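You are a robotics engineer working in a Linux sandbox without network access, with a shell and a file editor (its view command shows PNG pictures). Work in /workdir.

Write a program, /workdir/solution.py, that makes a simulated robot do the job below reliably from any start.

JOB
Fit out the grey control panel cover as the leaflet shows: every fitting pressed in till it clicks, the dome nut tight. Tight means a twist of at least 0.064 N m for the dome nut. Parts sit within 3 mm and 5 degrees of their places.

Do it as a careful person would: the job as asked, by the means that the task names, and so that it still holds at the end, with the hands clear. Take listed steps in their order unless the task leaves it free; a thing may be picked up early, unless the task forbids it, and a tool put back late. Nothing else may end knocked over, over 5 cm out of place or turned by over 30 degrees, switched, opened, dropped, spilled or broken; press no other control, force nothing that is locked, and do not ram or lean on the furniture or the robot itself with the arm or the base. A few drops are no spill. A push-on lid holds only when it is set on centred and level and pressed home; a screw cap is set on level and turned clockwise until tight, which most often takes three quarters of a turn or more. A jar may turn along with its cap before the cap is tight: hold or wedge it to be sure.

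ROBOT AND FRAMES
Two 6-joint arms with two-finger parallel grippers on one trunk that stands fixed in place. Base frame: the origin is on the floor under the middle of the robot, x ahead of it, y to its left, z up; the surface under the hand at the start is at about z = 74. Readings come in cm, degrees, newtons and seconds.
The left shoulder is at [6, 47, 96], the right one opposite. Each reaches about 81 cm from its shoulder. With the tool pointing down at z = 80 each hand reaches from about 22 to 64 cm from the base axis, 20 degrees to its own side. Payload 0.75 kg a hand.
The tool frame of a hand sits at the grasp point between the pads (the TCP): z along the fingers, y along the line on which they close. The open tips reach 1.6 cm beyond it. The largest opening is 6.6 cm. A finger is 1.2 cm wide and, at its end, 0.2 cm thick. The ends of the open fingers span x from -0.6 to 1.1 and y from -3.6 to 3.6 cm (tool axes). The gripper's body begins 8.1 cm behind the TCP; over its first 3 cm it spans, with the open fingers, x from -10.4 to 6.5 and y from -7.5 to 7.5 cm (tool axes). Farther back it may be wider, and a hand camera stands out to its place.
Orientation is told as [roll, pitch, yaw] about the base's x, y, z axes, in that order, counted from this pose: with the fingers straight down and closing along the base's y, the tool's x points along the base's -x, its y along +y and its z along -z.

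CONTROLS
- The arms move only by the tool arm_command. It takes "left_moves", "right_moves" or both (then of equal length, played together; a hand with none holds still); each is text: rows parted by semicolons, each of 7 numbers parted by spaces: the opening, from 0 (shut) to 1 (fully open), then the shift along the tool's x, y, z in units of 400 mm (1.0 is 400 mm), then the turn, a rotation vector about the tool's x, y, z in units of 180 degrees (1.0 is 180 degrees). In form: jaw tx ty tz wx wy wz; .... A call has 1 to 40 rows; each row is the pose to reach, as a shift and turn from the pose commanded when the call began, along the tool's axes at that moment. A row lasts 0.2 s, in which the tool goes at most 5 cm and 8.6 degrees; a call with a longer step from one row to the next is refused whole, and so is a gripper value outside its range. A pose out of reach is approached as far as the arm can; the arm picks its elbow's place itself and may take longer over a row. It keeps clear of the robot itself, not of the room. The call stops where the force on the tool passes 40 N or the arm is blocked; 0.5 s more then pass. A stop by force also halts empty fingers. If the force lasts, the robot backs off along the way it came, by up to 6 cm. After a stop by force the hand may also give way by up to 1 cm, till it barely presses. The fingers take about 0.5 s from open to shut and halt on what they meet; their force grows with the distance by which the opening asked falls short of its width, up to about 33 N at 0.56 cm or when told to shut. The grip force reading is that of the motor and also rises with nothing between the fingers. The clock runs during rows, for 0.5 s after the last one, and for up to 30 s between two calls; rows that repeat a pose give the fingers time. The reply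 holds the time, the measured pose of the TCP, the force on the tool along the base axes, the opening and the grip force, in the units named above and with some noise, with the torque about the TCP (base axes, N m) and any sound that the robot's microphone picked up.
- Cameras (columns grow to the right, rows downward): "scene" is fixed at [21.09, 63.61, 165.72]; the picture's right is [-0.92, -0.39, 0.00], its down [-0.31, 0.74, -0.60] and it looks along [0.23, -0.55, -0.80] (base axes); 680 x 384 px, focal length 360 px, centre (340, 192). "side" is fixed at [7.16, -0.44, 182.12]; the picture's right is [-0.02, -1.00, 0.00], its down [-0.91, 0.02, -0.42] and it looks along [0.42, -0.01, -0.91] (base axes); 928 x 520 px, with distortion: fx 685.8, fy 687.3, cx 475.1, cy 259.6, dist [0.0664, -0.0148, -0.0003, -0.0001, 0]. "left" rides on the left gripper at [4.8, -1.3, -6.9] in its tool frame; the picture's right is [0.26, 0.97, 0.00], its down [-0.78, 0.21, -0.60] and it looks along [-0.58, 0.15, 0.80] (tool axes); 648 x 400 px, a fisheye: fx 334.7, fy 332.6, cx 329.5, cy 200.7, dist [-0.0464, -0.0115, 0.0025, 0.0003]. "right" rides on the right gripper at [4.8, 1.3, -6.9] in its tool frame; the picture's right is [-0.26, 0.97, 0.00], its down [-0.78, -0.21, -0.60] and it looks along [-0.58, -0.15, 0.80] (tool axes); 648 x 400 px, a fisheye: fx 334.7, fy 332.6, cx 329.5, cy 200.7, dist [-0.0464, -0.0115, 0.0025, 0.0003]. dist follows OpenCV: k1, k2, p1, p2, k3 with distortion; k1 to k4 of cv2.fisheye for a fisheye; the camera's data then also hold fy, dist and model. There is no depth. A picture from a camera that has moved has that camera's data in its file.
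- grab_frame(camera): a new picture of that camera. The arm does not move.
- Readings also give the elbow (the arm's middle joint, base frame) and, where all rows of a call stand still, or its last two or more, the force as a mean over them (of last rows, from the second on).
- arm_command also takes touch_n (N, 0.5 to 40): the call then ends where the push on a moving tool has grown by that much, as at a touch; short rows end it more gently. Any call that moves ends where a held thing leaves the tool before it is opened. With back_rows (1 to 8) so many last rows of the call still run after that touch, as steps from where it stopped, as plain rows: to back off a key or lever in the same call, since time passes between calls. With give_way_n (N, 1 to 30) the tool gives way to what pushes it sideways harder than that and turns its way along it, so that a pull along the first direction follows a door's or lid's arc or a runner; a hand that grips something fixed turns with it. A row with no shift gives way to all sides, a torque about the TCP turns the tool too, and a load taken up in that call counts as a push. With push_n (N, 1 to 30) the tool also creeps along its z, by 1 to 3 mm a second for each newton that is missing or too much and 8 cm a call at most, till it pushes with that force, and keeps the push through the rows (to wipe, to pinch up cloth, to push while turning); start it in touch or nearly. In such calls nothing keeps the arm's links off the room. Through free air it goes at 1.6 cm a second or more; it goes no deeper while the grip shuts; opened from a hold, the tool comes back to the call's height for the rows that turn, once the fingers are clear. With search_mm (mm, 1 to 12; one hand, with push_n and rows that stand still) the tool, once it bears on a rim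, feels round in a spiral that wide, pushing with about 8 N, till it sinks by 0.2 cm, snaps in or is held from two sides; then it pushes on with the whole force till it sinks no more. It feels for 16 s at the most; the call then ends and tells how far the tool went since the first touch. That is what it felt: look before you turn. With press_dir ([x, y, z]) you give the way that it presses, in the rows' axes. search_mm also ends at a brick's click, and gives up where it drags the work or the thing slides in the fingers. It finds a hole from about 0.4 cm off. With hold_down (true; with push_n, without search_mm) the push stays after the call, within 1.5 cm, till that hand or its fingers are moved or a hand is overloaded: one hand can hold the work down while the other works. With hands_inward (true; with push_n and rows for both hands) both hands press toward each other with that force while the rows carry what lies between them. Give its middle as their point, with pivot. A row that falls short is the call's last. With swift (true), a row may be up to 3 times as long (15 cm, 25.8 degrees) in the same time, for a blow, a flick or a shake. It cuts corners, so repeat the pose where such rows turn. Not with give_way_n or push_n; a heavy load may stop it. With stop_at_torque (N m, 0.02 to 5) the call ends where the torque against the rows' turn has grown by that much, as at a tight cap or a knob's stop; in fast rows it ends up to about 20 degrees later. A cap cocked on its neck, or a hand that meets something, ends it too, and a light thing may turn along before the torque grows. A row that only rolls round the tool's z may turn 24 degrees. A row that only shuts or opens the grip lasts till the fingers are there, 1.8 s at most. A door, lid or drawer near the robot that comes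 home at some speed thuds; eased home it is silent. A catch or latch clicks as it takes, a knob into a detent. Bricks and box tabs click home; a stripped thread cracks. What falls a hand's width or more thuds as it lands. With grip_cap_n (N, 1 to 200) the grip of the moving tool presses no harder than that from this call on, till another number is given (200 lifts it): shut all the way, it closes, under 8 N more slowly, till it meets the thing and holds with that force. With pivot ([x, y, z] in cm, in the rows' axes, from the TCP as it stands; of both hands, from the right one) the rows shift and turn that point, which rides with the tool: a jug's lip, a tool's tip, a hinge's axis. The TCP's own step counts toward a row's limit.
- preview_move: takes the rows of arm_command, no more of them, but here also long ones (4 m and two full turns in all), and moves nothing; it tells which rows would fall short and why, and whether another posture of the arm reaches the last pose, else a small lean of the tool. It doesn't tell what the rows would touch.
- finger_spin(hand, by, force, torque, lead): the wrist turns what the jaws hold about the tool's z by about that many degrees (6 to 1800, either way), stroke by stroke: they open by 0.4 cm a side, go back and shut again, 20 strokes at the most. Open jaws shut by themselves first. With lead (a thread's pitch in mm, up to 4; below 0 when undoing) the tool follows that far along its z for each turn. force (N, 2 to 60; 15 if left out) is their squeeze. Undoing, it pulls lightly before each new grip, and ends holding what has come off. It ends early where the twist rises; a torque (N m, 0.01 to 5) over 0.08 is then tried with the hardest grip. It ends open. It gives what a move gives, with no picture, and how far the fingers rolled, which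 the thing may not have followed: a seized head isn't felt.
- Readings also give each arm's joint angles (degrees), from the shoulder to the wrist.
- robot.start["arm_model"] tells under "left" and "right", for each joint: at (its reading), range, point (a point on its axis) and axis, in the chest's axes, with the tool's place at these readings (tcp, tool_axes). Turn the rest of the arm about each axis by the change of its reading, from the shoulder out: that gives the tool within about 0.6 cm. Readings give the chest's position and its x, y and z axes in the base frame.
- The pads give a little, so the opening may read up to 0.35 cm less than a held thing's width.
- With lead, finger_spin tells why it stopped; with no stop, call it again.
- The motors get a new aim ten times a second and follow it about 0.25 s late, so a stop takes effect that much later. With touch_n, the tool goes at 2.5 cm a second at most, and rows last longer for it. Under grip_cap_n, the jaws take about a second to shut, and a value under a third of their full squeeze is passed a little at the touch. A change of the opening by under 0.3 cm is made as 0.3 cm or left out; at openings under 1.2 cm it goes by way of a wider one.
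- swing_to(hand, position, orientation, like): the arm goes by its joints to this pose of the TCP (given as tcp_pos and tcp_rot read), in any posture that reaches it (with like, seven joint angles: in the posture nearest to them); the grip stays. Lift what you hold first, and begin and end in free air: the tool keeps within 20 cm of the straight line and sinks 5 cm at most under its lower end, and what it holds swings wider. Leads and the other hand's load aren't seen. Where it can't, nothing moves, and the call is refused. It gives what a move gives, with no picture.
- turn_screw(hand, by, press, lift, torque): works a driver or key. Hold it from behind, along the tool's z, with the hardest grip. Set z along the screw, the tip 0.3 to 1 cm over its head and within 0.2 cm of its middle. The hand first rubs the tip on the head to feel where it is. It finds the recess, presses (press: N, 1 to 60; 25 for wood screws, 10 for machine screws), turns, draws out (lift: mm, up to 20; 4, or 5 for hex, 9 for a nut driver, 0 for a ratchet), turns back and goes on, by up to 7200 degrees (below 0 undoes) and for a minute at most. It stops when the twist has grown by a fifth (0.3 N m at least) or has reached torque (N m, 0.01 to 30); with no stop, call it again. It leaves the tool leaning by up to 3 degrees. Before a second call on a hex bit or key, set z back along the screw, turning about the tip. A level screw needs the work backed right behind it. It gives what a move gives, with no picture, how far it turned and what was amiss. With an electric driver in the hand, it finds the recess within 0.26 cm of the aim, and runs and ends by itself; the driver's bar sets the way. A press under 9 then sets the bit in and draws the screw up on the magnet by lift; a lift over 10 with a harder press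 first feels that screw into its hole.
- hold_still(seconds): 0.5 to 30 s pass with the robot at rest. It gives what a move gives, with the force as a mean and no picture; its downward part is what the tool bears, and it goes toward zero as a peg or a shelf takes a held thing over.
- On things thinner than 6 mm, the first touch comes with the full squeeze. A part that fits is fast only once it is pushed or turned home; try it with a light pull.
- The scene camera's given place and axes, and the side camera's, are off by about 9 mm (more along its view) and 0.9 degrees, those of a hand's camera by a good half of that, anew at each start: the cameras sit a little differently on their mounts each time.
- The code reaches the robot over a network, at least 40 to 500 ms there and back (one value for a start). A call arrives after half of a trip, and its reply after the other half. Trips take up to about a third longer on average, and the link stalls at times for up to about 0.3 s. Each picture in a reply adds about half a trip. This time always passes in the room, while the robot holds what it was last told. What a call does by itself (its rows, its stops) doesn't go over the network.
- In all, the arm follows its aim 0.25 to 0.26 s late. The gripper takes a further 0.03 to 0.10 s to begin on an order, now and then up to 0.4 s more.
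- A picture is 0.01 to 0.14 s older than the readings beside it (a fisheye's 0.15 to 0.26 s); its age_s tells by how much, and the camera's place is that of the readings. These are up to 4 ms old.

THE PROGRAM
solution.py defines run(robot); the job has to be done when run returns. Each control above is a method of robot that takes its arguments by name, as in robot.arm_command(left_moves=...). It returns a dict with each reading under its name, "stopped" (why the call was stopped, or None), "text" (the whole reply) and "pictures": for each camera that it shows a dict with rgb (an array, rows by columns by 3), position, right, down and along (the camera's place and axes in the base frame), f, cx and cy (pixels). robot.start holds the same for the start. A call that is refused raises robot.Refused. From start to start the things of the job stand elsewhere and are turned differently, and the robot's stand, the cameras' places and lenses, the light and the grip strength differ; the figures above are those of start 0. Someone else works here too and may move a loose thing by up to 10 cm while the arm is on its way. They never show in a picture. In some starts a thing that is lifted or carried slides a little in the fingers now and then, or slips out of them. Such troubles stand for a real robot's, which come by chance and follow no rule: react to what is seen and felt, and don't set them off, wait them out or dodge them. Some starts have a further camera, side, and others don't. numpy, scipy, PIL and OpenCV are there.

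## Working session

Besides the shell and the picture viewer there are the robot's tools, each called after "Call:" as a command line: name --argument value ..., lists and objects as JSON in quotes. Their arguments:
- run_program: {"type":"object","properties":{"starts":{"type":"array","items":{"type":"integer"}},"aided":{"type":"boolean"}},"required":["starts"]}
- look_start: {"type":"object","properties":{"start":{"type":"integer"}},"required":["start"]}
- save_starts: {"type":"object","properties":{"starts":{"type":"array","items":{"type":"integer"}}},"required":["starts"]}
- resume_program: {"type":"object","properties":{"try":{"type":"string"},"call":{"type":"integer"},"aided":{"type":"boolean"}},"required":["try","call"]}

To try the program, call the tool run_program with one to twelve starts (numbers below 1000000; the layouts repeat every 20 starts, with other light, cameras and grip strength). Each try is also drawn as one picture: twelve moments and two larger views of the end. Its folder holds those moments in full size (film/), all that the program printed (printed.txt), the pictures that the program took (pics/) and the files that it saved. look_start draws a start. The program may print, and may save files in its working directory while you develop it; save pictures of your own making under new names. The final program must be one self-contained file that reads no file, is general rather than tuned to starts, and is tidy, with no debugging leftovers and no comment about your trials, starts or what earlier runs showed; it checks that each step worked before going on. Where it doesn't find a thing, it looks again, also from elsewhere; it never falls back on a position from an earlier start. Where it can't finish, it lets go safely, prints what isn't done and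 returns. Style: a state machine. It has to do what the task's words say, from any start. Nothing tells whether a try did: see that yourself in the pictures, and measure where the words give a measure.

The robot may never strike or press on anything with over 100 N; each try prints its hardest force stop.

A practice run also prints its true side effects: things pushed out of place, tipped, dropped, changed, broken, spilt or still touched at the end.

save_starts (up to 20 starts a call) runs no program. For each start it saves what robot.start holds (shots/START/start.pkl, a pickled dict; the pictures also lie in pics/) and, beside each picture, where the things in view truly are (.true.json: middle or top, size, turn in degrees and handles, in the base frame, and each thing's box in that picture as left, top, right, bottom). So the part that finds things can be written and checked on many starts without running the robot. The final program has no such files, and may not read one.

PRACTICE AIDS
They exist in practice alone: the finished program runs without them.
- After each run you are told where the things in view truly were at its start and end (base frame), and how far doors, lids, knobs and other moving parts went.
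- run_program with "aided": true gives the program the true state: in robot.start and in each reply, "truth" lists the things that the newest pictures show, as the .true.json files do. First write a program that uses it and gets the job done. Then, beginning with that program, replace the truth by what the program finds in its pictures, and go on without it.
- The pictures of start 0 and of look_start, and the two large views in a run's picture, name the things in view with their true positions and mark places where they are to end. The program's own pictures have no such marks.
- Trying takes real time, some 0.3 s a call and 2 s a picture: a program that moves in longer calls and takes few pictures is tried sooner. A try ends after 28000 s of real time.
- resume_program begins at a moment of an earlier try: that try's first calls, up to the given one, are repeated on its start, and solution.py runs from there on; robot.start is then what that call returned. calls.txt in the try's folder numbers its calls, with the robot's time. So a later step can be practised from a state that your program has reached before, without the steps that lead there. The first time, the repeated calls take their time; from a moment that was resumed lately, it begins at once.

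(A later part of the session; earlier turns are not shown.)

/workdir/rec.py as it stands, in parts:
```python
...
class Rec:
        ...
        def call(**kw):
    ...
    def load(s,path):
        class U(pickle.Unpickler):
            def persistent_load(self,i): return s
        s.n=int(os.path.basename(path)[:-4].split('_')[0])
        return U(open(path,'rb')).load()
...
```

```bash
cd /workdir; cat src/g_job.py; for f in lib.py rec.py drv.py lg.sh lb.sh solution.py mont.py; do echo "=== $f"; cat $f; done
```

```text
# ----------------------------------------------------------------- the job

RELAY = (33.0, 3.0)                          # where one hand stands a fitting for the other


def likeliest_hole(misses):
    """Where to try next, as an offset from the place where the hole was seen."""
    grid = np.mgrid[-0.4:0.401:0.025, -0.4:0.401:0.025]
    belief = (1 + (grid ** 2).sum(0) / 0.12 ** 2) ** -2
    for miss in misses:
        belief *= 1 - 0.85 * np.exp(-((grid - miss[:, None, None]) ** 2).sum(0) / 0.11 ** 2)
    chance = cv2.GaussianBlur(belief, (0, 0), 2.5)
    return grid.reshape(2, -1)[:, chance.argmax()]


class Job:
    """The state machine. Each state is a method that returns the next state."""

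    def __init__(self, robot):
        self.robot, self.bench = robot, Bench(robot)
        self.part = self.plan = self.arm = self.source = self.seat = None
        self.relay = None                    # where the fitting is to stand on the table first
        self.attempt = 0

    # Helpers.

    def park(self, side):
        arm, outward = self.bench.arms[side], OUTWARD[side]
        if outward * arm.tip[1] < 22:
            arm.travel(leaning(180 - 15 * outward, 0, (40, 36 * outward, 90)))

    def holding(self):
        return -0.75 < self.arm.opening - self.plan.grasp.width < 0.45

    def raised(self, height):
        """The hand's pose with the held fitting so high above its seat."""
        return shift(z=height) @ self.seat @ inverse(self.part.pose)

    def offset(self):
        """The twist from the seat to the held fitting, in the base's axes."""
        at = shift(*self.seat[:3, 3])
        return to_twist(inverse(at) @ self.arm.pose @ self.part.pose @ inverse(self.seat) @ at)

    # States.

    def survey(self):
        bench = self.bench
        for side, arm in bench.arms.items():
            arm.travel(leaning(180, -5, (46, 28 * OUTWARD[side] + 5, 101)), height=101)
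        for side, arm in bench.arms.items():
            view = View(self.robot, arm)
            ok = bench.calibrate(view)
            note("calibrated", ok)  # dev
            for carrier in (side, "cover"):
                pose = bench.measure(view, carrier, bench.search(view, carrier) if "left" in (side, carrier) or carrier == side else None)
                sketch(view, carrier)  # dev
                note(side, carrier, "%.2f" % view.drawing.score, bench.survey.state)  # dev
        return self.choose

    def choose(self):
        bench = self.bench
        waiting = [part for part in bench.parts if not part.done]
        if not waiting:
            return self.finish
        part = self.part = waiting[0]
        source, seat = bench.where(part), bench.survey.place("cover") @ part.seat
        self.plan, self.relay = plan_move(part, bench.arms, source, seat), None
        if self.plan.cost > 9 and part.carrier != "table":
            for yaw in range(-30, 31, 15) if not part.round else (0,):
                stand = level(*RELAY, TABLE + part.size.peg, yaw)
                first, second = plan_move(part, bench.arms, source, stand, True), plan_move(part, bench.arms, stand, seat)
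                total = 4 + 0.4 * first.cost + second.cost
                if total < self.plan.cost:
                    self.plan, self.relay = first._replace(cost=total), stand
        note("PLAN", part.kind, self.plan.side, "%.1f" % self.plan.cost, self.plan.grasp, "relay" if self.relay is not None else "")  # dev
        if self.plan.side is None:
            return self.give_up
        self.arm, self.attempt = bench.arms[self.plan.side], 0
        return self.approach

    def approach(self):
        bench, part, arm, plan = self.bench, self.part, self.arm, self.plan
        self.park("left" if arm.side == "right" else "right")
        arm.jaw = min(plan.grasp.width + (2.4 if plan.grasp.skew else 1.4), FULL_OPENING)
        above = shift(z=part.size.height + 1.0)
        arm.travel(above @ hand_on(bench.where(part) @ plan.source, plan.grasp, plan.grasp.skew))
        for _ in range(3):
            view = View(self.robot, arm)
            if part.carrier == "table":
                self.source, score = bench.loose(view, part, (0.3, 0.3, 0.02, 0.1, 0.1, 0.01 if part.round else 4))
            else:
                base = bench.measure(view, part.carrier)
                sketch(view, "board")  # dev
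                note("board %.2f" % view.drawing.score)  # dev
                if base is None:
                    return self.give_up
                self.source, score = bench.refine(view, part, base, (0.1, 0.1, 0.01, 0.1, 0.1, 0.01 if part.round else 2))
            sketch(view, "part")  # dev
            goal = hand_on(self.source @ plan.source, plan.grasp, plan.grasp.skew)
            miss = to_twist(inverse(shift(*arm.tip)) @ arm.pose @ inverse(above @ goal) @ shift(*arm.tip))
            note("part %.2f" % score, "off", to_twist(inverse(bench.where(part)) @ self.source), "miss", miss)  # dev
            if score < 0.3:
                return self.give_up
            if np.abs(miss[:3]).max() < 0.6 and np.abs(miss[3:]).max() < 2.5:
                break
            arm.move(above @ goal)
        if np.hypot(*miss[:2]) > 0.25:
            arm.move(shift(z=-0.6) @ above @ goal)
        arm.settle(goal, 0.15, 0.13, 3)
        note("down", arm.tip - apply(goal, FINGERTIP))  # dev
        return self.grasp

    def grasp(self):
        part, arm, plan = self.part, self.arm, self.plan
        arm.grip(0, grip_cap_n=6 if part.kind == "grommet" else 200)
        note("opening", arm.opening, "for", plan.grasp.width)  # dev
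        # The pads square the fitting up between them; along them it stays where it was.
        meant = hand_on(self.source @ plan.source, plan.grasp, plan.grasp.skew) @ shift(*FINGERTIP)
        slip = to_twist(inverse(arm.pose @ shift(*FINGERTIP)) @ meant)
        note("slip", slip)  # dev
        part.carrier = arm.side + " hand"
        part.pose = (shift(*FINGERTIP) @ from_twist(slip * (1, 0, 1, 0, 1, 0)) @ shift(*-FINGERTIP)
                     @ inverse(hand_on(np.eye(4), plan.grasp)))
        self.misses = []
        if plan.grasp.skew:
            arm.move(shift(z=part.size.peg + 1.0) @ arm.pose, 0.3)
            arm.grip(0)
            note("opening", arm.opening)  # dev
        return self.carry if self.holding() else self.give_up

    def carry(self):
        part, arm = self.part, self.arm
        place = self.bench.survey.place("cover") @ part.seat if self.relay is None else self.relay
        self.seat = place @ self.plan.target
        lift = arm.line(arm.pose, shift(z=part.size.peg + 0.6) @ arm.pose, 0.5)
        arm.travel(self.raised(part.size.peg + 1.2 if self.relay is None else 1.2), path=lift)
        return self.aim if self.holding() else self.give_up

    def aim(self):
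        bench, part, arm = self.bench, self.part, self.arm
        view = View(self.robot, arm)
        held, score = bench.in_hand(view, part, (0.25, 0.03, 0.25, 0.5, 1.5, 0.5))
        sketch(view, "held")  # dev
        note("held %.2f" % score, "slid", to_twist(inverse(part.pose) @ held))  # dev
        if self.relay is not None:
            return self.stand
        cover = bench.measure(view, "cover", masks=silhouettes(view.picture, part.whole, arm.mount @ part.pose, 10))
        sketch(view, "cover")  # dev
        note("cover %.2f" % view.drawing.score)  # dev
        if cover is None:
            return self.give_up
        self.seat = cover @ part.seat @ self.plan.target
        note("vs survey", to_twist(inverse(bench.survey.place("cover") @ part.seat) @ cover @ part.seat), "off", self.offset())  # dev
        return self.screw if part.kind == "nut" else self.insert

    def stand(self):
        part, arm = self.part, self.arm
        arm.move(self.raised(0.5))
        arm.move(self.raised(-0.2), 0.15)
        note("stood", self.offset())  # dev
        pose = arm.pose @ part.pose @ inverse(self.plan.target)
        part.carrier, part.pose = "table", level(*pose[:2, 3], self.seat[2, 3], 0 if part.round else yaw_of(pose))
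        arm.grip(self.plan.grasp.width + 1.4)
        arm.move(shift(z=part.size.height + 1.0) @ arm.pose)
        return self.choose

    def insert(self):
        arm, peg = self.arm, self.part.size.peg
        aside = shift(*likeliest_hole(self.misses))
        arm.follow(arm.line(arm.pose, shift(z=max(peg + 0.9 - self.offset()[2], 0.01)) @ arm.pose, 0.4)
                   + arm.line(shift(z=max(peg + 0.9 - self.offset()[2], 0.01)) @ arm.pose, aside @ self.raised(peg + 0.45), 0.2))
        above = self.offset()
        reply = arm.follow(arm.line(arm.pose, aside @ self.raised(peg + 0.2), 0.2)
                           + arm.line(aside @ self.raised(peg + 0.2), aside @ self.raised(peg - 0.45), 0.15))
        depth = peg - self.offset()[2]
        note("peck", aside[:2, 3], "above", above[:3], "landed", self.offset(), "depth %.2f" % depth, "Fz %.0f" % arm.force[2])  # dev
        if "snap" in reply["text"]:
            self.part.done = True
            return self.release
        if depth > 0.35 or (depth > 0.15 and arm.force[2] < 6.5):
            return self.press
        self.misses.append((self.offset()[:2] + aside[:2, 3]) / 2)
        if len(self.misses) % 4:
            return self.insert
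        arm.move(self.raised(peg + 1.4), 0.4)
        return self.aim if len(self.misses) < 12 else self.give_up

    def bear_down(self, most):
        """Pushes straight down, harder and harder, until a snap is heard."""
        arm, rest, force, snapped = self.arm, self.arm.aim, 0, False
        while not snapped and force < most:
            harder = force + (6 if force else 12)
            reply = arm.send([rest + arm.yielding((0, 0, -f)) for f in np.r_[np.linspace(force, harder, 4)[1:], harder]])
            force, snapped = harder, "snap" in reply["text"]
            note("force", force, arm.tip, arm.force, "SNAP" if snapped else "")  # dev
            if reply["stopped"]:
                return snapped
        arm.send([rest + arm.yielding((0, 0, -force / 2)), rest, rest])
        return snapped

    def press(self):
        part, arm = self.part, self.arm
        sunk = self.offset()
        reply = arm.move(shift(*sunk[:2] / 2) @ self.raised(0), 0.2)
        note("home", self.offset())  # dev
        part.done = "snap" in reply["text"]
        if not part.done and part.kind not in ("grommet", "bezel", "window"):
            part.done = self.bear_down(24)
        return self.release

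    def push(self):
        bench, part = self.bench, self.part
        plan = plan_push(part, bench.arms, self.seat)
        note("PUSH", plan.side, "%.1f" % plan.cost, plan.grasp)  # dev
        arm = self.arm = bench.arms[plan.side]
        self.park("left" if arm.side == "right" else "right")
        arm.jaw, goal = plan.grasp.width, hand_on(self.seat, plan.grasp)
        arm.travel(shift(z=1.2) @ goal, height=self.seat[2, 3] + part.size.height + 2.0)
        arm.move(shift(z=0.6) @ goal)
        note("above", arm.tip - apply(goal, FINGERTIP))  # dev
        reply = arm.move(goal, 0.2)
        note("on", arm.tip - apply(goal, FINGERTIP), arm.force)  # dev
        snapped = "snap" in reply["text"] or self.bear_down(30)
        part.done = True
        arm.move(shift(z=2.0) @ arm.pose)
        return self.choose

    def screw(self):
        arm = self.arm
        arm.move(self.raised(1.4))
        note("above", self.offset())  # dev
        arm.move(self.raised(0.2), 0.15)
        note("landed", self.offset())  # dev
        for _ in range(3):
            reply = self.robot.finger_spin(hand=arm.side, by=1080, torque=0.1, lead=1.5)
            arm.read(reply)
            note("spun", self.offset())  # dev
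            if "twist" in reply["text"] or "tight" in reply["text"]:
                break
        arm.aim = arm.joints + SAG
        self.part.done = True
        return self.release

    def release(self):
        part, arm = self.part, self.arm
        arm.grip(self.plan.grasp.width + 1.0)
        part.carrier, part.pose = "cover", part.seat
        arm.move(shift(z=part.size.height + 1.0) @ arm.pose)
        view = View(self.robot, arm)
        cover = self.bench.measure(view, "cover")
        if cover is not None:  # dev
            pose, score = self.bench.refine(view, part, cover, (0.1, 0.1, 0.3, 2, 2, 0.01 if part.round else 2), True)  # dev
            note("seated %.2f" % score, to_twist(inverse(cover @ part.seat) @ pose))  # dev
        sketch(view, "seated")  # dev
        return self.choose if part.done else self.push

    def give_up(self):
        print("Not done:", ", ".join(part.kind for part in self.bench.parts if not part.done))
        return None

    def finish(self):
        for side in self.bench.arms:
            self.park(side)
        return None
=== lib.py
import os; os.environ["OMP_NUM_THREADS"]="1"
import itertools, math, numpy as np, cv2, glob, pickle, json, time, sys
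from collections import namedtuple
from scipy.spatial.transform import Rotation
np.set_printoptions(precision=2,suppress=True,linewidth=200)
for _f in sorted(glob.glob('/workdir/src/[a-z]_*.py')): exec(compile(open(_f).read(),_f,'exec'))
from mont import mont
def overlay(dr,scale=1.5):
    im=cv2.resize(dr.picture.data['rgb'][:,:,::-1],None,fx=scale,fy=scale,interpolation=cv2.INTER_CUBIC).copy()
    m=getattr(dr,'matched',np.ones(len(dr.pixels),bool))
    for p,ok in zip(dr.pixels,m): cv2.circle(im,tuple(np.round(((p+.5)*scale-.5)*8).astype(int)),8,(0,255,0) if ok else (0,0,255),-1,cv2.LINE_AA,3)
    return im
cv2.setNumThreads(1)
=== rec.py
# development recorder
from lib import *
import os, traceback
class Rec:
    def __init__(s,robot,base=0):
        s._r=robot; s.start=robot.start; s.Refused=robot.Refused; s.n=base; s.f=open('dev.txt','a',buffering=1); s.t=robot.start['time_s']; s.w0=time.time(); s.hist=[]
    def say(s,*a): print('   ',*a,file=s.f)
    def __getattr__(s,name):
        if name.startswith('_'): raise AttributeError(name)
        def call(**kw):
            rep=getattr(s._r,name)(**kw); s.n+=1
            s.t=rep.get('time_s',s.t)
            opts={k:v for k,v in kw.items() if not k.endswith('_moves')}
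            line='#%d t=%.1f w=%.0f %s %s'%(s.n,s.t,time.time()-s.w0,name,opts or '')
            hs=[k[:-6] for k in kw if k.endswith('_moves')]+([kw['hand']] if 'hand' in kw else [])
            for h in hs:
                line+=' %s rows %d p%s F%s w%.2f g%.0f'%(h[0],kw.get(h+'_moves','').count(';')+1,rep[h+'_tcp_pos'],rep.get(h+'_mean force',rep[h+'_ft_force']),rep[h+'_gripper_width'],rep[h+'_grasp_force'])
            if rep.get('stopped'): line+=' STOP '+str(rep['stopped'])
            if name!='grab_frame':
                for l in rep['text'].split('\n'):
                    if l.strip() and not l.startswith(('left_','right_','time_s','chest','left joints','right joints')): line+='\n      >> '+l[:300]
            print(line,file=s.f)
            s.hist.append((s.n,name,kw,{k:v for k,v in rep.items() if k!='pictures'}))
            return rep
        return call
    def show(s,view,tag): 
        os.makedirs('ov',exist_ok=True); cv2.imwrite('ov/%03d_%s.jpg'%(s.n,tag),overlay(view.drawing,1.5),[1,88])
    def keep(s,obj,tag=''):
        os.makedirs('st',exist_ok=True)
        class P(pickle.Pickler):
            def persistent_id(self,o): return 'robot' if o is s else None
        with open('st/%03d%s.pkl'%(s.n,tag),'wb') as f: P(f).dump(obj)
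    def load(s,path):
        class U(pickle.Unpickler):
            def persistent_load(self,i): return s
        s.n=int(os.path.basename(path)[:-4].split('_')[0])
        return U(open(path,'rb')).load()
    def close(s): pickle.dump(s.hist,open('hist.pkl','wb'))
=== drv.py
# development driver: runs the state machine with logging
import lib
from rec import *
def drive(robot,setup=None,resume=None,hook=None):
    R=Rec(robot); lib.note=R.say; lib.sketch=R.show
    try:
        if resume:
            job,name=R.load(resume); state=getattr(job,name)
            for a in job.bench.arms.values(): a.read(robot.start)
        else: job=Job(R); state=job.survey
        if setup: state=setup(job,R) or state
        while state:
            R.say('== '+state.__name__); R.keep((job,state.__name__),'_'+state.__name__)
            if hook: state=hook(job,R,state) or state
            state=state()
    except Exception: R.say(traceback.format_exc()); print('crashed')
    R.close()
def start_no(): return int(os.getcwd().split('start')[-1])
def show(job,R):
    b,part,arm=job.bench,job.part,job.arm
    o=OUTWARD[arm.side]; other=b.arms['right' if o>0 else 'left']
    lift=arm.line(arm.pose,shift(z=part.size.peg+.6)@arm.pose,.5)
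    H=leaning(180-o*50,0,(38,o*2,92))
    if job.plan.grasp.heading==0 and job.plan.grasp.lean>0 and part.round and False: H=leaning(-o*50,15,(38,o*2,92))
    cands=[leaning(h-o*50,job.plan.grasp.lean*1.0,(38,o*2,92)) for h in (0,180)]
    H=min(cands,key=lambda H:strain(arm.side,H)); arm.travel(H,path=lift,height=90)
    P=(arm.pose@part.pose)[:3,3]; az=o*55; d=np.array([math.cos(math.radians(az)),math.sin(math.radians(az)),0])
    other.jaw=FULL_OPENING
    other.travel(leaning(180+az,-50,P-d*(4.5+max(part.size.half))+(0,0,-3.0)),height=88)
    v=View(R,other); pickle.dump((v.picture.data,inverse(v.camera)@arm.pose@part.pose,part.kind,inverse(v.camera)@arm.pose,arm.opening),open('show_%s.pkl'%part.kind.replace(' ','_'),'wb'))
    other.move(shift(*(-d*8))@other.pose,3); job.park(other.side)
=== lg.sh
#!/bin/bash
# compact log: lg.sh run [from-call]
sed -e 's/np.float64//g; s/arm_command//; s/grab_frame.*/pic/; s/  */ /g; s/\([0-9]\.[0-9][0-9]\)[0-9]\{4,\}/\1/g; s/\[ /[/g; s/ w=[0-9]*//' runs/$1/dev.txt | grep -v -e 'stops so far' -e '>> stopped' | awk -v from=${2:-0} -v to=${3:-99999} '/^#/{n=substr($1,2)+0} n>=from && n<=to' | cut -c1-${W:-200}
=== lb.sh
#!/bin/bash
# brief log: notes only, each with the number of the last call
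./lg.sh "$@" | grep -v -e '^ ==' -e '^ board 0.[6-9]' -e '^ slip' -e '^ down' -e '^ home' -e 'heard: snap' -e '^ calib' -e '^ cover 0.[7-9]' | sed 's/Grasp(heading=//; s/, tip=.*width=/ w/; s/, cost.*skew=/ sk/' | awk '/^#/{n=$1; if ($0 ~ /STOP|finger_spin/) print; next} {print n $0}'
=== solution.py
import sys; sys.path.insert(0,'/workdir')
from drv import *
LIST={0:[13,16,5,7],1:[14,18,15,17],7:[14,18,0,1],10:[14,18,9,10],15:[14,15,17,11],9:[13,16,15,17,3]}
def run(robot):
    s=start_no()
    def setup(job,R):
        job.bench.parts=[job.bench.parts[i] for i in LIST[s]]+[p for i,p in enumerate(job.bench.parts) if i not in LIST[s]]
        for p in job.bench.parts[len(LIST[s]):]: p.done=True
    def hook(job,R,state):
        if state.__name__=='carry' and (s,job.part.kind) in ((0,'nut'),(0,'grommet'),(10,'green lamp'),(15,'key')): show(job,R)
    drive(robot,setup,hook=hook)
=== mont.py
import sys,cv2,numpy as np
def mont(files,out,cols=2,scale=1.0):
    ims=[cv2.imread(f) if isinstance(f,str) else f for f in files]
    ims=[cv2.resize(i,None,fx=scale,fy=scale,interpolation=cv2.INTER_CUBIC if scale>1 else cv2.INTER_AREA) for i in ims]
    h=max(i.shape[0] for i in ims); w=max(i.shape[1] for i in ims)
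    rows=(len(ims)+cols-1)//cols
    M=np.zeros((h*rows,w*cols,3),np.uint8)
    for k,i in enumerate(ims):
        M[k//cols*h:k//cols*h+i.shape[0],k%cols*w:k%cols*w+i.shape[1]]=i
        if isinstance(files[k],str): cv2.putText(M,files[k].split('/')[-1],(k%cols*w+5,k//cols*h+18),0,0.55,(0,255,255),1)
    cv2.imwrite(out,M)
if __name__=='__main__':
    mont(sys.argv[4:],sys.argv[1],int(sys.argv[2]),float(sys.argv[3]))
```

```bash
cd /workdir; W=170 ./lb.sh 009_start15 | tail -60
```

```text
#4 right cover 0.99 [-0.47 -0.05 0.31 3.65 2. 0.94 -1.03 0.06 -0.04 5.06 1.11 0.46 69.43 33.81 76.22 1.92 52.63 -26.01 76.21 -0.55 52.74 5.82 79.22 0.1 ]
#4 PLAN bezel left 6.8 180, lean=-20 w1.29 sk0) 
#6 part 0.61 off [-0.01 -0. -0.01 -0.01 -0.08 -0.14] miss [0.07 -0.21 -0.25 -0.57 0.99 0.42]
#8 opening 1.05 for 1.29
#10 held 0.75 slid [0.1 -0.04 -0.5 -0.18 1.06 0.36]
#10 vs survey [-0. -0.07 0.08 -0.4 0.07 -0.18] off [-0.46 0.21 1.51 1.11 -0.64 -0.17]
#12 peck [0. 0.] above [0.12 0.16 1.49] landed [0.01 0.07 0.42 0.25 -0.02 -0.07] depth 0.58 Fz 6
#16 seated 0.64 [0. 0. 0.02 0.16 -0.33 -0.41]
#16 PUSH left 5.2 130, lean=-35 w5.54 sk0)
#18 above [0.28 -0.13 0.97]
#19 on [0.02 -0.01 0.09] [-3.3 2.5 5. ]
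#20 force 12 [58.39 5.17 80.57] [4. -2.4 17. ] 
#21 force 18 [58.31 5.26 80.47] [14.6 -9.9 20.8] SNAP
#23 PLAN collar right 1.1 0, lean=-15 w4.4 sk0) 
#26 part 0.81 off [-0.01 -0.03 -0.01 -0.41 -0.1 -0.05] miss [0.17 -0.13 -0.07 0.45 0.13 -0.45]
#29 opening 4.21 for 4.4
#31 held 0.85 slid [0.06 -0. 0.1 -0.07 -0.25 0. ]
#31 vs survey [0.02 0.05 -0.03 0.17 -0.06 -0.08] off [-0.25 -0.26 1.56 -1.12 0.38 0.42]
#33 peck [0. 0.] above [0.04 -0.14 1.08] landed [0.06 0.05 0.68 0.11 -0.08 -0.31] depth 0.12 Fz 8
#35 peck [-0.03 -0.03] above [-0.02 0.07 1.22] landed [-0.02 -0.01 0.4 0.2 -0.19 0.13] depth 0.40 Fz 4
#37 force 12 [47.63 -3.68 79.51] [-4.9 -8. 13.9] 
#38 force 18 [47.58 -3.7 79.49] [-1.1 -2.2 18.9] 
#39 force 24 [47.5 -3.82 79.4 ] [2.4 1. 26.2] 
#43 seated 0.76 [0.01 0. 0. 0.38 -0.17 -0. ]
#43 PUSH right 1.2 10, lean=-20 w2.9 sk0)
#45 above [0. -0. 0.7]
#46 on [0.02 -0.01 0.05] [1.9 2.8 5.7]
#47 force 12 [47.93 -3.3 80.25] [5.1 3.6 16.9] 
#48 force 18 [47.9 -3.35 80.24] [10.7 10.4 23.1] 
#49 force 24 [47.78 -3.39 80.24] [10.3 9.6 27.4] 
#50 force 30 [47.71 -3.44 80.26] [2.7 1.6 31. ] 
#52 PLAN stop button right 1.5 0, lean=-10 w3.2 sk0) 
#54 part 0.60 off [-0.01 -0.03 -0.04 -0.4 0.01 -0.03] miss [-0.08 0.3 0.05 1.4 0. 0.12]
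#57 opening 3.05 for 3.2
#59 held 0.57 slid [-0.24 0.02 -0.07 -0.03 -0.72 -0.02]
#59 vs survey [0.01 0.03 -0.01 0.24 0.01 0.09] off [-0.02 -0.13 2.12 -0.98 0.06 -0.18]
#61 peck [0. 0.] above [-0.02 -0.06 1.34] landed [0.01 -0.09 0.83 0.08 -0.09 -0.28] depth 0.47 Fz 4
#63 force 12 [47.69 -3.55 80.74] [-1. -3.1 15.9] SNAP
#67 seated 0.54 [-0. -0. 0.03 -0.06 -0.05 0. ]
#67 PLAN key left 0.9 180, lean=-5 w3.2 sk0) 
#70 part 0.98 off [0. -0.03 0. 0.07 0.03 -0.13] miss [-0.08 -0.03 -0.15 -0.07 -0.18 -0.25]
#72 opening 3.08 for 3.2
#79 held 0.70 slid [0.05 0. -0.02 0.01 -0.82 -0.04]
#79 vs survey [-0.03 -0.01 -0.06 0.05 -0.14 0.04] off [0.21 0.19 2.8 -0.1 0.26 -0.22]
#81 peck [0. 0.] above [-0. 0.02 1.67] landed [-0.03 -0.06 1.17 -0.23 -0.19 0.2 ] depth 0.18 Fz 11
#83 peck [0.03 0.03] above [0.11 -0.18 1.87] landed [0.05 0.09 1.27 -0.03 0.03 0.15] depth 0.08 Fz 10
#85 peck [-0.08 0. ] above [-0.06 0.17 1.28] landed [-0.03 0.11 1.27 -0.03 -0.16 -0.08] depth 0.08 Fz 13
#87 peck [0.08 -0.08] above [0.03 -0.15 1.55] landed [0.02 -0.1 1.21 -0.03 -0.39 0.02] depth 0.14 Fz 14
#89 held 0.75 slid [0.04 0. -0. 0. -1.08 -0.02]
#89 vs survey [-0.03 -0.02 -0.03 0.09 -0.13 -0.02] off [-0.12 0.03 2.12 0.23 0.21 0.23]
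#91 peck [-0.12 -0.05] above [-0.22 0.03 1.65] landed [0.04 -0.17 1.25 -0.37 -0.55 -0.26] depth 0.10 Fz 11
#93 peck [0.15 0.03] above [0.09 -0.08 1.61] landed [0.19 0.07 1.24 0.02 -0.26 0.12] depth 0.11 Fz 8
#95 peck [-0.15 0.03] above [-0.22 0.11 1.37] landed [-0.19 0.02 1.26 -0.09 0.03 0.1 ] depth 0.09 Fz 10
#97 peck [0. 0.18] above [-0.01 0.3 1.38] landed [0.1 0.15 1.25 -0.08 -0.25 -0.01] depth 0.10 Fz 12
#99 held 0.72 slid [0.04 0. -0. 0.02 -0.84 -0.01]
#99 vs survey [-0. -0.01 -0.03 0.06 -0.14 0.01] off [-0.14 0.09 2.25 0.25 0.26 0.01]
#101 peck [0.15 -0.1 ] above [0.12 -0.22 1.82] landed [0.12 -0.06 1.26 -0.05 -0.11 -0.21] depth 0.09 Fz 11
#103 peck [-0.1 0.15] above [-0.19 0.27 1.28] landed [-0.1 0.11 1.28 -0.16 -0.12 0.04] depth 0.07 Fz 12
#105 peck [-0.15 -0.12] above [-0.13 -0.03 1.76] landed [-0.13 -0.07 1.14 0.04 -0.14 -0.03] depth 0.21 Fz 9
#107 peck [0.03 -0.23] above [0.12 -0.3 1.64] landed [0.03 -0.33 1.24 -0.25 -0.23 -0.23] depth 0.11 Fz 11
```

```bash
cd /workdir; W=170 ./lb.sh 009_start7 | tail -30; echo; W=170 ./lb.sh 009_start10 | sed -n 20,60p
```

```text
#3 left left 0.97 [-0.05 0.1 0.04 1.55 -2.01 0.02 0. 0. 0. 0. 0. 0. 59.9 32.31 76.24 -0.67 0. 0. 0. 0. 0. 0. 0. 0. ]
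#3 left cover 0.99 [-0.02 0.04 -0.03 1.27 -1.91 0.04 0. 0. 0. 0. 0. 0. 59.85 32.18 76.28 -0.61 0. 0. 0. 0. 54.65 5.48 79.26 1.17]
#4 right right 0.94 [-0.02 0.04 -0.03 1.27 -1.91 0.04 -0.35 -0.06 -0.29 3.68 -3.58 0.42 59.85 32.18 76.28 -0.61 69.41 -23.59 76.25 -1.25 54.65 5.48 79.26 1.17]
#4 right cover 0.99 [-0.12 -0.07 0.12 1.23 -1.94 0.49 -1.11 -0.04 -0.38 3.73 -3.62 0.91 59.74 31.99 76.28 -1.15 69.74 -24.53 76.26 -2.52 54.28 5.34 79.25 0.61]
#4 PLAN bezel left 9.8 180, lean=-25 w1.29 sk0) 
#7 part 0.74 off [0.02 -0.01 -0.01 0.07 -0.13 0.11] miss [-0.33 -0.27 -0.26 -0.45 0.68 -0.03]
#11 opening 1.06 for 1.29
#13 held 0.64 slid [0. -0.05 -0.02 -0.46 1.05 0.29]
#13 cover 0.65
#13 vs survey [0. -0.01 -0.01 0.01 0.13 -0.01] off [-0.02 0.26 1.87 0.75 -0.14 -0.36]
#15 peck [0. 0.] above [0.18 0.08 1.46] landed [-0.02 0.12 0.39 0.15 0.17 0.46] depth 0.61 Fz 4
#19 PUSH left 7.5 130, lean=-35 w5.54 sk0)
#21 above [-0.01 -0. 0.6 ]
#22 on [0.05 0. 0.24] [1.2 0.5 5.1]
#23 force 12 [59.9 5.07 80.66] [12.7 -10.4 14.9] 
#24 force 18 [59.85 5.13 80.65] [7.3 -7.5 20.9] 
#25 force 24 [59.78 5.28 80.58] [3.6 -4. 26.1] SNAP
#27 PLAN window right 31.4 90, lean=25 w4.2 sk-20) relay
#30 part 0.86 off [0.09 -0.04 -0. 0.2 -0.2 0.33] miss [-0.95 0.02 -0.8 -0.35 1.49 -0.87]
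#32 part 0.73 off [-0.79 0.03 -1.27 0.37 2.76 0.33] miss [1.47 0.11 1.37 -0.19 -3.33 -0.14]
#34 part 0.80 off [0.4 -0.1 1.34 0.11 -2.33 -3.12] miss [-0.93 -0.17 -1.32 0.41 3.89 3.92]
#39 opening 0.0 for 4.2
#41 opening 0.0

#30 part 0.74 off [-0.01 0. -0.01 0.04 -0.04 0.01] miss [-0.12 0.43 -0.66 0.46 0.98 0.13]
#32 part 0.78 off [-0. 0.01 -0.01 0.03 -0.01 -0.1 ] miss [-0.02 0.1 -0.27 0.08 0.09 -0.09]
#34 opening 4.96 for 4.2
#36 opening 4.12
#38 held 0.45 slid [-0.04 0.27 -0.1 1.11 -0.17 0.79]
#40 stood [0.26 0.16 0.32 0.75 -0.24 -0.16]
#42 PLAN window left 20.5 270, lean=40 w4.2 sk0) 
#45 part 0.39 off [0.37 0.46 -0.01 -0.01 -0.01 1.61] miss [-0.08 -0.37 0.03 0.41 -0.23 -1.21]
#48 opening 4.12 for 4.2
#50 held 0.69 slid [-0.04 0.3 0.24 -0.43 -0.01 -0.97]
#50 vs survey [0.07 -0.05 0.07 0.29 0.02 -0.41] off [-0.35 0.11 1.43 0.04 0.96 0.51]
#52 peck [0. 0.] above [0.17 -0.08 2.22] landed [0.2 0.01 1.22 -0.42 -0.01 0.61] depth 0.13 Fz 5
#54 peck [-0.03 0. ] above [-0. 0.04 1.76] landed [0.03 0.02 1.23 -0.22 -0.06 0.11] depth 0.12 Fz 6
#56 peck [-0.05 -0.03] above [0.12 -0.08 1.73] landed [-0.05 -0.04 1.2 -0.11 0.01 0.15] depth 0.15 Fz 6
#60 seated 0.82 [0.01 -0.01 0.05 -0.3 -0.62 0.24]
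#60 PUSH left 7.1 140, lean=-35 w1.6 sk0)
#62 above [0.03 -0.19 0.79]
#63 on [0.05 -0.12 0.38] [0.9 -1.8 7.4]
#64 force 12 [59.16 3.67 81.5 ] [1.3 -2. 17.6] SNAP
#66 PLAN green lamp left 6.1 0, lean=25 w1.9 sk0) 
#68 part 0.86 off [-0.04 -0.01 -0.07 -0.26 -0.13 0.07] miss [0.05 0.06 0.07 -0.36 0.1 0.29]
#70 opening 1.77 for 1.9
#71 >> left hand out of reach, approached as far as the arm can: row 26 (row 26: joint 6 at its end (1 is at the shoulder); short by 0.5 cm and 2.0 degrees)
#77 held 0.72 slid [0.01 0.01 0.12 -0.03 -0.11 0. ]
#77 vs survey [-0.03 0.05 -0.02 0.22 0.38 -0.11] off [0.52 0.03 3.04 -0.36 -0.55 0.95]
#79 peck [0. 0.] above [0.16 0.05 1.82] landed [0.15 0.06 1.16 0.02 -0.13 0.03] depth 0.04 Fz 6
#81 peck [-0.03 0. ] above [0. 0.13 1.33] landed [0.09 -0.06 1.15 -0.17 -0.37 -0.15] depth 0.05 Fz 7
#83 peck [-0.08 0.03] above [-0.14 0.04 1. ] landed [0.01 -0.22 1.15 -0.38 -0.33 -0.23] depth 0.05 Fz 9
#85 peck [-0.08 0.05] above [-0.18 0.11 1.2 ] landed [-0.08 0.01 0.98 -0.04 -0.18 0.24] depth 0.22 Fz 7
#87 held 0.74 slid [0.01 0.01 0.13 -0.02 -0.09 0. ]
#87 vs survey [-0.03 0.03 -0.06 0.25 0.18 -0.05] off [-0.08 -0. 2.23 0.08 0.47 -0.14]
#89 peck [0. 0.12] above [0.08 0.1 1.95] landed [0.12 0.13 1.2 0.07 -0.41 -0.04] depth 0.00 Fz 7
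#91 peck [-0.1 0.08] above [-0.17 0.18 1.16] landed [0.11 0.04 1.2 -0.14 -0.36 0.18] depth 0.00 Fz 7
#93 peck [0.1 -0.12] above [0.03 -0.15 1.55] landed [0.31 -0.28 1.2 -0.32 -0.72 0.11] depth 0.00 Fz 10
#95 peck [-0.15 -0.05] above [-0.23 0.04 1.09] landed [-0.18 0.03 0.66 -0.16 0.05 0.18] depth 0.54 Fz 5
#97 force 12 [52.71 -0.27 79.57] [0.3 1.2 14.8] SNAP
#101 seated 0.70 [-0.04 0.01 0.1 -0.17 -0.36 -0. ]
#101 PLAN yellow lamp left 3.0 0, lean=-20 w1.9 sk0) 
#104 part 0.39 off [-0.05 -0.03 0.06 0.03 -0.07 0.02] miss [-0.11 -0.08 -0.05 -0.6 0.09 0.11]
#107 opening 1.77 for 1.9
#109 held 0.47 slid [-0.02 0.01 -0.16 0.02 0.05 0. ]
```

```bash
cd /workdir; cat > tr.py <<'E'
# truth of things whose name contains a word, at given calls: tr.py RUN word call...
import sys,pickle
h=pickle.load(open('runs/%s/hist.pkl'%sys.argv[1],'rb')); calls=[int(a) for a in sys.argv[3:]]
last={}
for n,name,kw,rep in h:
    if calls and n not in calls: continue
    for t in rep.get('truth',[]):
        if sys.argv[2] in t['name']:
            s=str([t.get(k) for k in ('centre','yaw','tilt')])
            if calls or last.get(t['name'])!=s: print(n,t['name'],s)
            last[t['name']]=s
E
python tr.py 009_start15 key | head -40; python tr.py 009_start15 cover | head; grep -n '^#' runs/009_start15/dev.txt | awk '{print $1,$2,$3,$4}' | sed -n '1,30p' | tr '\n' ';'
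```

```text
1 push key [[57.7, 32.2, 76.2], -88.0, 0]
1 push key [[40.8, -26.2, 76.2], -91.0, 0]
2 push key [[57.7, 32.2, 76.2], -88.0, 0]
2 push key [[40.8, -26.2, 76.2], -91.0, 0]
3 push key [[57.7, 32.2, 76.2], -88.0, 0]
3 push key [[40.8, -26.2, 76.2], -91.0, 0]
4 push key [[57.7, 32.2, 76.2], -88.0, 0]
4 push key [[40.8, -26.2, 76.2], -91.0, 0]
5 push key [[57.7, 32.2, 76.2], -88.0, 0]
5 push key [[40.8, -26.2, 76.2], -91.0, 0]
6 push key [[57.7, 32.2, 76.2], -88.0, 0]
6 push key [[40.8, -26.2, 76.2], -91.0, 0]
7 push key [[57.7, 32.2, 76.2], -88.0, 0]
7 push key [[40.8, -26.2, 76.2], -91.0, 0]
8 push key [[57.7, 32.2, 76.2], -88.0, 0]
8 push key [[40.8, -26.2, 76.2], -91.0, 0]
9 push key [[57.7, 32.2, 76.2], -88.0, 0]
9 push key [[40.8, -26.2, 76.2], -91.0, 0]
10 push key [[57.7, 32.2, 76.2], -88.0, 0]
10 push key [[40.8, -26.2, 76.2], -91.0, 0]
11 push key [[57.7, 32.2, 76.2], -88.0, 0]
11 push key [[40.8, -26.2, 76.2], -91.0, 0]
12 push key [[57.7, 32.2, 76.2], -88.0, 0]
12 push key [[40.8, -26.2, 76.2], -91.0, 0]
13 push key [[57.7, 32.2, 76.2], -88.0, 0]
13 push key [[40.8, -26.2, 76.2], -91.0, 0]
14 push key [[57.7, 32.2, 76.2], -88.0, 0]
14 push key [[40.8, -26.2, 76.2], -91.0, 0]
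15 push key [[57.7, 32.2, 76.2], -88.0, 0]
15 push key [[40.8, -26.2, 76.2], -91.0, 0]
16 push key [[57.7, 32.2, 76.2], -88.0, 0]
16 push key [[40.8, -26.2, 76.2], -91.0, 0]
17 push key [[57.7, 32.2, 76.2], -88.0, 0]
17 push key [[40.8, -26.2, 76.2], -91.0, 0]
18 push key [[57.7, 32.2, 76.2], -88.0, 0]
18 push key [[40.8, -26.2, 76.2], -91.0, 0]
19 push key [[57.7, 32.2, 76.2], -88.0, 0]
19 push key [[40.8, -26.2, 76.2], -91.0, 0]
20 push key [[57.7, 32.2, 76.2], -88.0, 0]
20 push key [[40.8, -26.2, 76.2], -91.0, 0]
2:#1 t=4.1 w=5 arm_command;3:#2 t=6.9 w=7 arm_command;4:#3 t=6.9 w=10 grab_frame;8:#4 t=6.9 w=14 grab_frame;15:#5 t=13.9 w=22 arm_command;16:#6 t=13.9 w=24 grab_frame;19:#7 t=15.8 w=26 arm_command;22:#8 t=17.1 w=31 arm_command;26:#9 t=23.3 w=46 arm_command;28:#10 t=23.3 w=49 grab_frame;33:#11 t=26.0 w=52 arm_command;34:#12 t=28.2 w=56 arm_command;37:#13 t=29.7 w=58 arm_command;40:#14 t=31.2 w=61 arm_command;41:#15 t=32.5 w=62 arm_command;42:#16 t=32.5 w=64 grab_frame;46:#17 t=37.0 w=70 arm_command;47:#18 t=38.0 w=72 arm_command;49:#19 t=40.1 w=75 arm_command;51:#20 t=41.5 w=77 arm_command;53:#21 t=43.0 w=81 arm_command;56:#22 t=44.3 w=84 arm_command;57:#23 t=45.6 w=86 arm_command;61:#24 t=50.1 w=91 arm_command;62:#25 t=54.4 w=96 arm_command;63:#26 t=54.4 w=98 grab_frame;66:#27 t=56.1 w=100 arm_command;67:#28 t=57.2 w=101 arm_command;70:#29 t=59.0 w=106 arm_command;74:#30 t=64.7 w=115 arm_command;Exception ignored on flushing sys.stdout:
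BrokenPipeError: [Errno 32] Broken pipe
```

```bash
cd /workdir; ls runs/009_start15/ov | tr '\n' ' '; python mont.py v/a.png 2 0.8 runs/009_start15/ov/079_held.jpg runs/009_start15/ov/079_cover.jpg runs/009_start7/ov/030_part.jpg runs/009_start7/ov/032_part.jpg
```

```text
003_cover.jpg 003_left.jpg 004_cover.jpg 004_right.jpg 006_board.jpg 006_part.jpg 010_cover.jpg 010_held.jpg 016_seated.jpg 026_board.jpg 026_part.jpg 031_cover.jpg 031_held.jpg 043_seated.jpg 054_board.jpg 054_part.jpg 059_cover.jpg 059_held.jpg 067_seated.jpg 070_board.jpg 070_part.jpg 079_cover.jpg 079_held.jpg 089_cover.jpg 089_held.jpg 099_cover.jpg 099_held.jpg 
```

View /workdir/v/a.png

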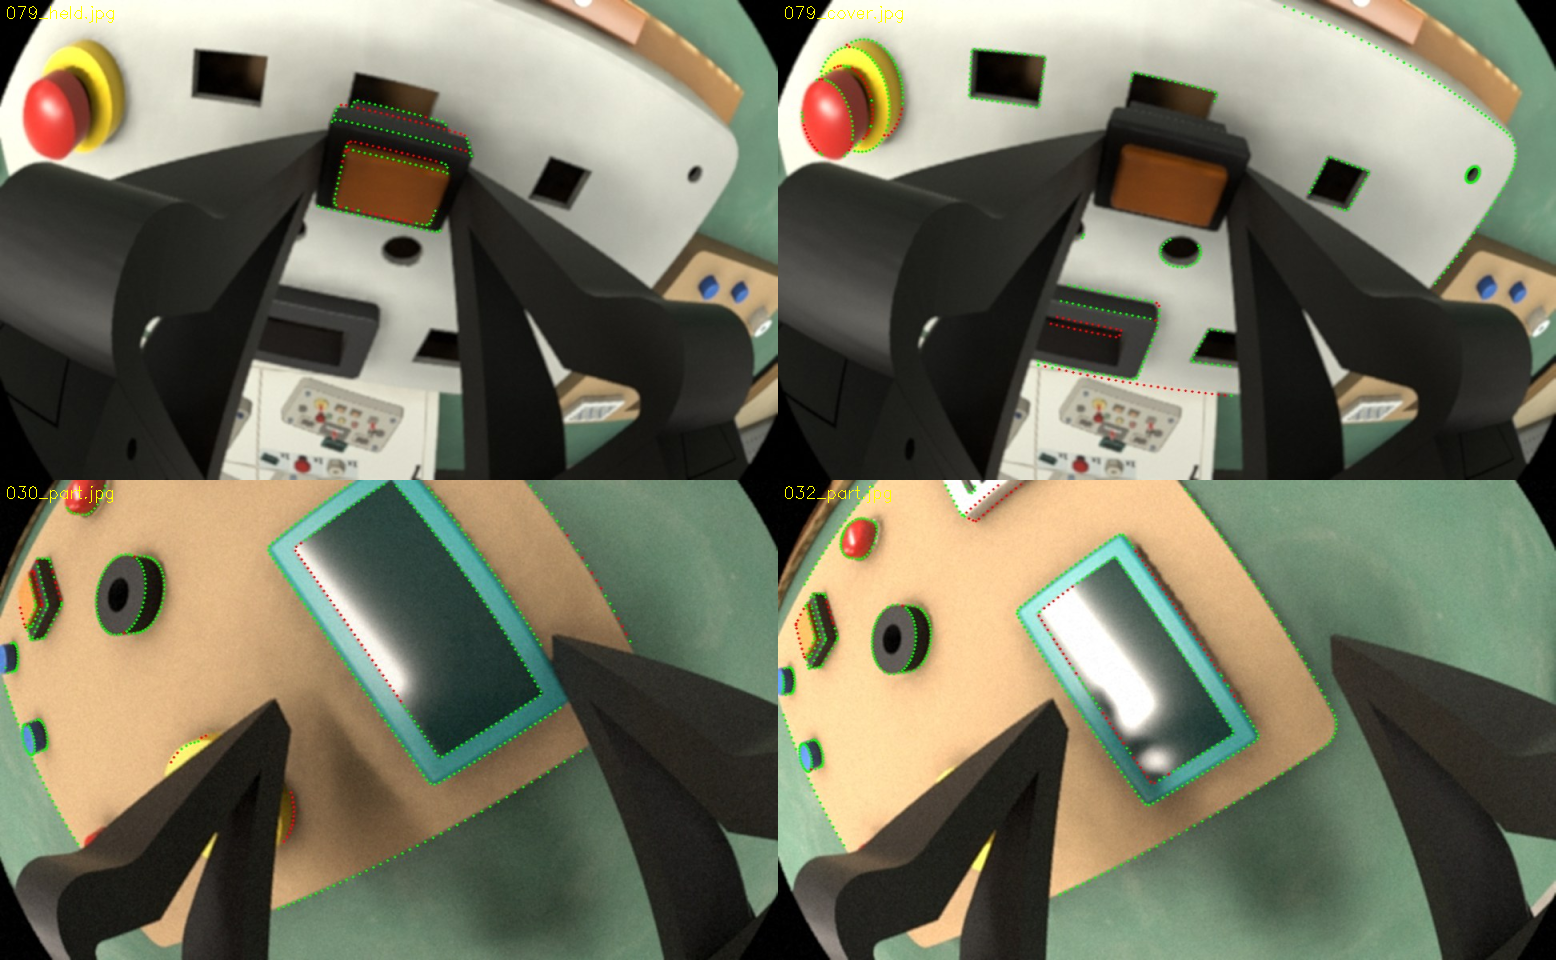

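```bash
cd /workdir; cat > tr.py <<'E'
# truth of things whose name contains a word, when it changes: tr.py RUN word [from to]
import sys,pickle
h=pickle.load(open('runs/%s/hist.pkl'%sys.argv[1],'rb')); lo,hi=(int(sys.argv[3]),int(sys.argv[4])) if len(sys.argv)>3 else (0,9999)
seen=set(); out=[]
for n,name,kw,rep in h:
    now=set()
    for t in rep.get('truth',[]):
        if sys.argv[2] in t['name']:
            s=t['name']+' '+str([t.get(k) for k in ('centre','yaw','tilt')]); now.add(s)
            if s not in seen and lo<=n<=hi: out.append('%d %s'%(n,s))
    if now: seen=now
print('\n'.join(out[:45]))
E
python tr.py 009_start15 key 70 110; python tr.py 009_start15 cover; W=150 ./lg.sh 009_start7 27 36 | grep -v '=='; python - <<'E'
import pickle
h=pickle.load(open('/workdir/runs/009_start7/hist.pkl','rb'))
for n,name,kw,rep in h:
    if 28<=n<=35: print(n,rep.get('right_joint angles'),rep.get('right_tcp_pos'))
E
```

```text
72 push key [[57.7, 32.2, 76.3], -88.0, 0]
73 push key [[38.7, 1.6, 91.6], -140.0, 0]
74 push key [[38.6, 1.6, 91.5], -140.0, 0]
77 push key [[38.6, 1.7, 91.4], -140.0, 1]
78 push key [[47.4, 7.8, 82.0], -90.0, 0]
80 push key [[47.2, 7.6, 80.9], -90.0, 0]
81 push key [[47.2, 7.6, 80.4], -90.0, 0]
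82 push key [[47.4, 7.4, 81.1], -90.0, 1]
83 push key [[47.3, 7.7, 80.5], -90.0, 0]
84 push key [[47.2, 7.8, 80.5], -90.0, 0]
85 push key [[47.2, 7.7, 80.5], -90.0, 0]
86 push key [[47.3, 7.5, 80.8], -90.0, 0]
87 push key [[47.2, 7.5, 80.5], -90.0, 1]
88 push key [[47.1, 7.6, 81.3], -90.0, 0]
89 push key [[47.1, 7.6, 81.4], -90.0, 0]
90 push key [[47.0, 7.6, 80.9], -90.0, 0]
91 push key [[47.3, 7.4, 80.5], -90.0, 1]
92 push key [[47.3, 7.5, 80.9], -90.0, 0]
93 push key [[47.4, 7.7, 80.5], -90.0, 0]
94 push key [[47.0, 7.7, 80.6], -90.0, 0]
95 push key [[47.0, 7.6, 80.5], -90.0, 0]
96 push key [[47.2, 7.9, 80.6], -90.0, 0]
97 push key [[47.3, 7.7, 80.5], -90.0, 0]
98 push key [[47.1, 7.7, 81.5], -90.0, 0]
100 push key [[47.4, 7.4, 81.1], -90.0, 0]
101 push key [[47.4, 7.6, 80.5], -90.0, 0]
102 push key [[47.0, 7.9, 80.5], -90.0, 0]
103 push key [[47.1, 7.7, 80.5], -90.0, 0]
104 push key [[47.1, 7.6, 81.0], -90.0, 0]
105 push key [[47.1, 7.6, 80.4], -90.0, 0]
106 push key [[47.4, 7.3, 80.9], -90.0, 0]
107 push key [[47.3, 7.3, 80.5], -90.0, 0]
108 push key [[47.2, 7.6, 81.5], -90.0, 0]

#27 t=51.7 l rows 3 p[58.83, 5.6, 83.97] F[12.1, -7.3, -6.1] w5.54 g0
 PLAN window right 31.4 Grasp(heading=90, lean=25, tip=(0, -1.3, 0.41), width=4.2, cost=10.56, skew=-20) relay
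#28 t=57.4 l rows 18 p[39.39, 35.73, 91.65] F[0.7, -0.5, 3.4] w5.54 g0
#29 t=65.3 r rows 36 p[66.77, -37.72, 78.36] F[-19.2, -1.0, 5.2] w6.60 g0
#30 t=65.3 pic
 board 0.86
 part 0.86 off [0.09 -0.04 -0. 0.2 -0.2 0.33] miss [-0.95 0.02 -0.8 -0.35 1.49 -0.87]
#31 t=67.3 r rows 3 p[67.65, -37.54, 78.01] F[20.3, 1.0, -4.6] w6.60 g0
#32 t=67.3 pic
 board 0.81
 part 0.73 off [-0.79 0.03 -1.27 0.37 2.76 0.33] miss [1.47 0.11 1.37 -0.19 -3.33 -0.14]
#33 t=69.5 r rows 4 p[66.6, -38.0, 78.64] F[-14.5, -0.7, 0.1] w6.60 g0
#34 t=69.5 pic
 board 0.72
 part 0.80 off [0.4 -0.1 1.34 0.11 -2.33 -3.12] miss [-0.93 -0.17 -1.32 0.41 3.89 3.92]
#35 t=71.7 r rows 4 p[67.01, -37.63, 78.98] F[19.3, 0.7, -5.9] w6.60 g0
#36 t=72.8 r rows 2 p[67.39, -37.62, 79.17] F[1.9, 0.0, -4.5] w6.60 g0
28 [19.0, 6.8, 0.0, 111.1, -3.7, 66.6, 1.6] [38.94, -36.88, 91.13]
29 [2.4, 66.9, 0.0, 33.1, 20.5, 75.9, 107.5] [66.77, -37.72, 78.36]
30 None None
31 [2.4, 72.6, 0.0, 22.4, 20.6, 80.4, 108.2] [67.65, -37.54, 78.01]
32 None None
33 [1.8, 67.9, 0.0, 30.6, 21.1, 78.7, 106.8] [66.6, -38.0, 78.64]
34 None None
35 [2.5, 63.4, 0.0, 39.2, 20.9, 70.8, 108.2] [67.01, -37.63, 78.98]
```

```bash
cd /workdir; ls runs/009_start0/ov | tr '\n' ' '; python mont.py v/a.png 2 0.75 runs/009_start0/ov/003_left.jpg runs/009_start9/ov/003_left.jpg $(ls runs/009_start0/ov/*board.jpg | head -2); W=150 ./lb.sh 009_start0 | tail -12
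```

```text
003_cover.jpg 003_left.jpg 004_cover.jpg 004_right.jpg 006_board.jpg 006_part.jpg 010_cover.jpg 010_held.jpg 018_seated.jpg 021_board.jpg 021_part.jpg #4 right right 0.98 [-0.2 0.13 0.2 5.4 1.41 0.14 0.01 0.09 -0.06 -1.28 -2.38 0.08 58.19 37.92 76.23 2.48 60.32 -27.58 76.24 0.58 54.69 6.86 79.26 3. ]
#4 right cover 0.99 [-1.51 0.18 0.14 5.33 1.32 0.95 1.17 0.23 -0.2 -1.19 -2.44 -0.58 58.07 36.51 76.23 0.37 60.03 -26.25 76.21 2.39 53.41 5.56 79.28 0.8
#4 PLAN gland left 0.6 180, lean=0 w2.6 sk0) 
#6 part 0.84 off [-0.03 -0.01 -0.03 -0.11 0.1 -0.49] miss [0.16 -0.17 0.24 -0.41 -0.09 0.29]
#8 opening 2.48 for 2.6
#10 held 0.54 slid [-0.16 -0.01 0.05 -0.01 -0.24 0.07]
#10 vs survey [-0.01 -0.03 -0.01 -0.18 -0.08 -0.08] off [0.36 0.28 2.19 0.69 0.32 0.17]
#12 peck [0. 0.] above [0.14 0.08 1.59] landed [-0.06 0.08 0.51 0.02 0.27 -0.29] depth 0.69 Fz 3
#14 force 12 [47.71 14.68 79.34] [-0.6 0. 20.3] SNAP
#18 seated 0.86 [-0.03 0. 0.07 0.1 -0.21 -0.02]
#18 PLAN nut left 0.1 180, lean=0 w2.38 sk0) 
#21 part 0.00 off [-0.05 -0. -0.05 -0.11 0.18 -0.09] miss [0.18 -0.25 -0.04 -0.7 -0.5 0.12]
```

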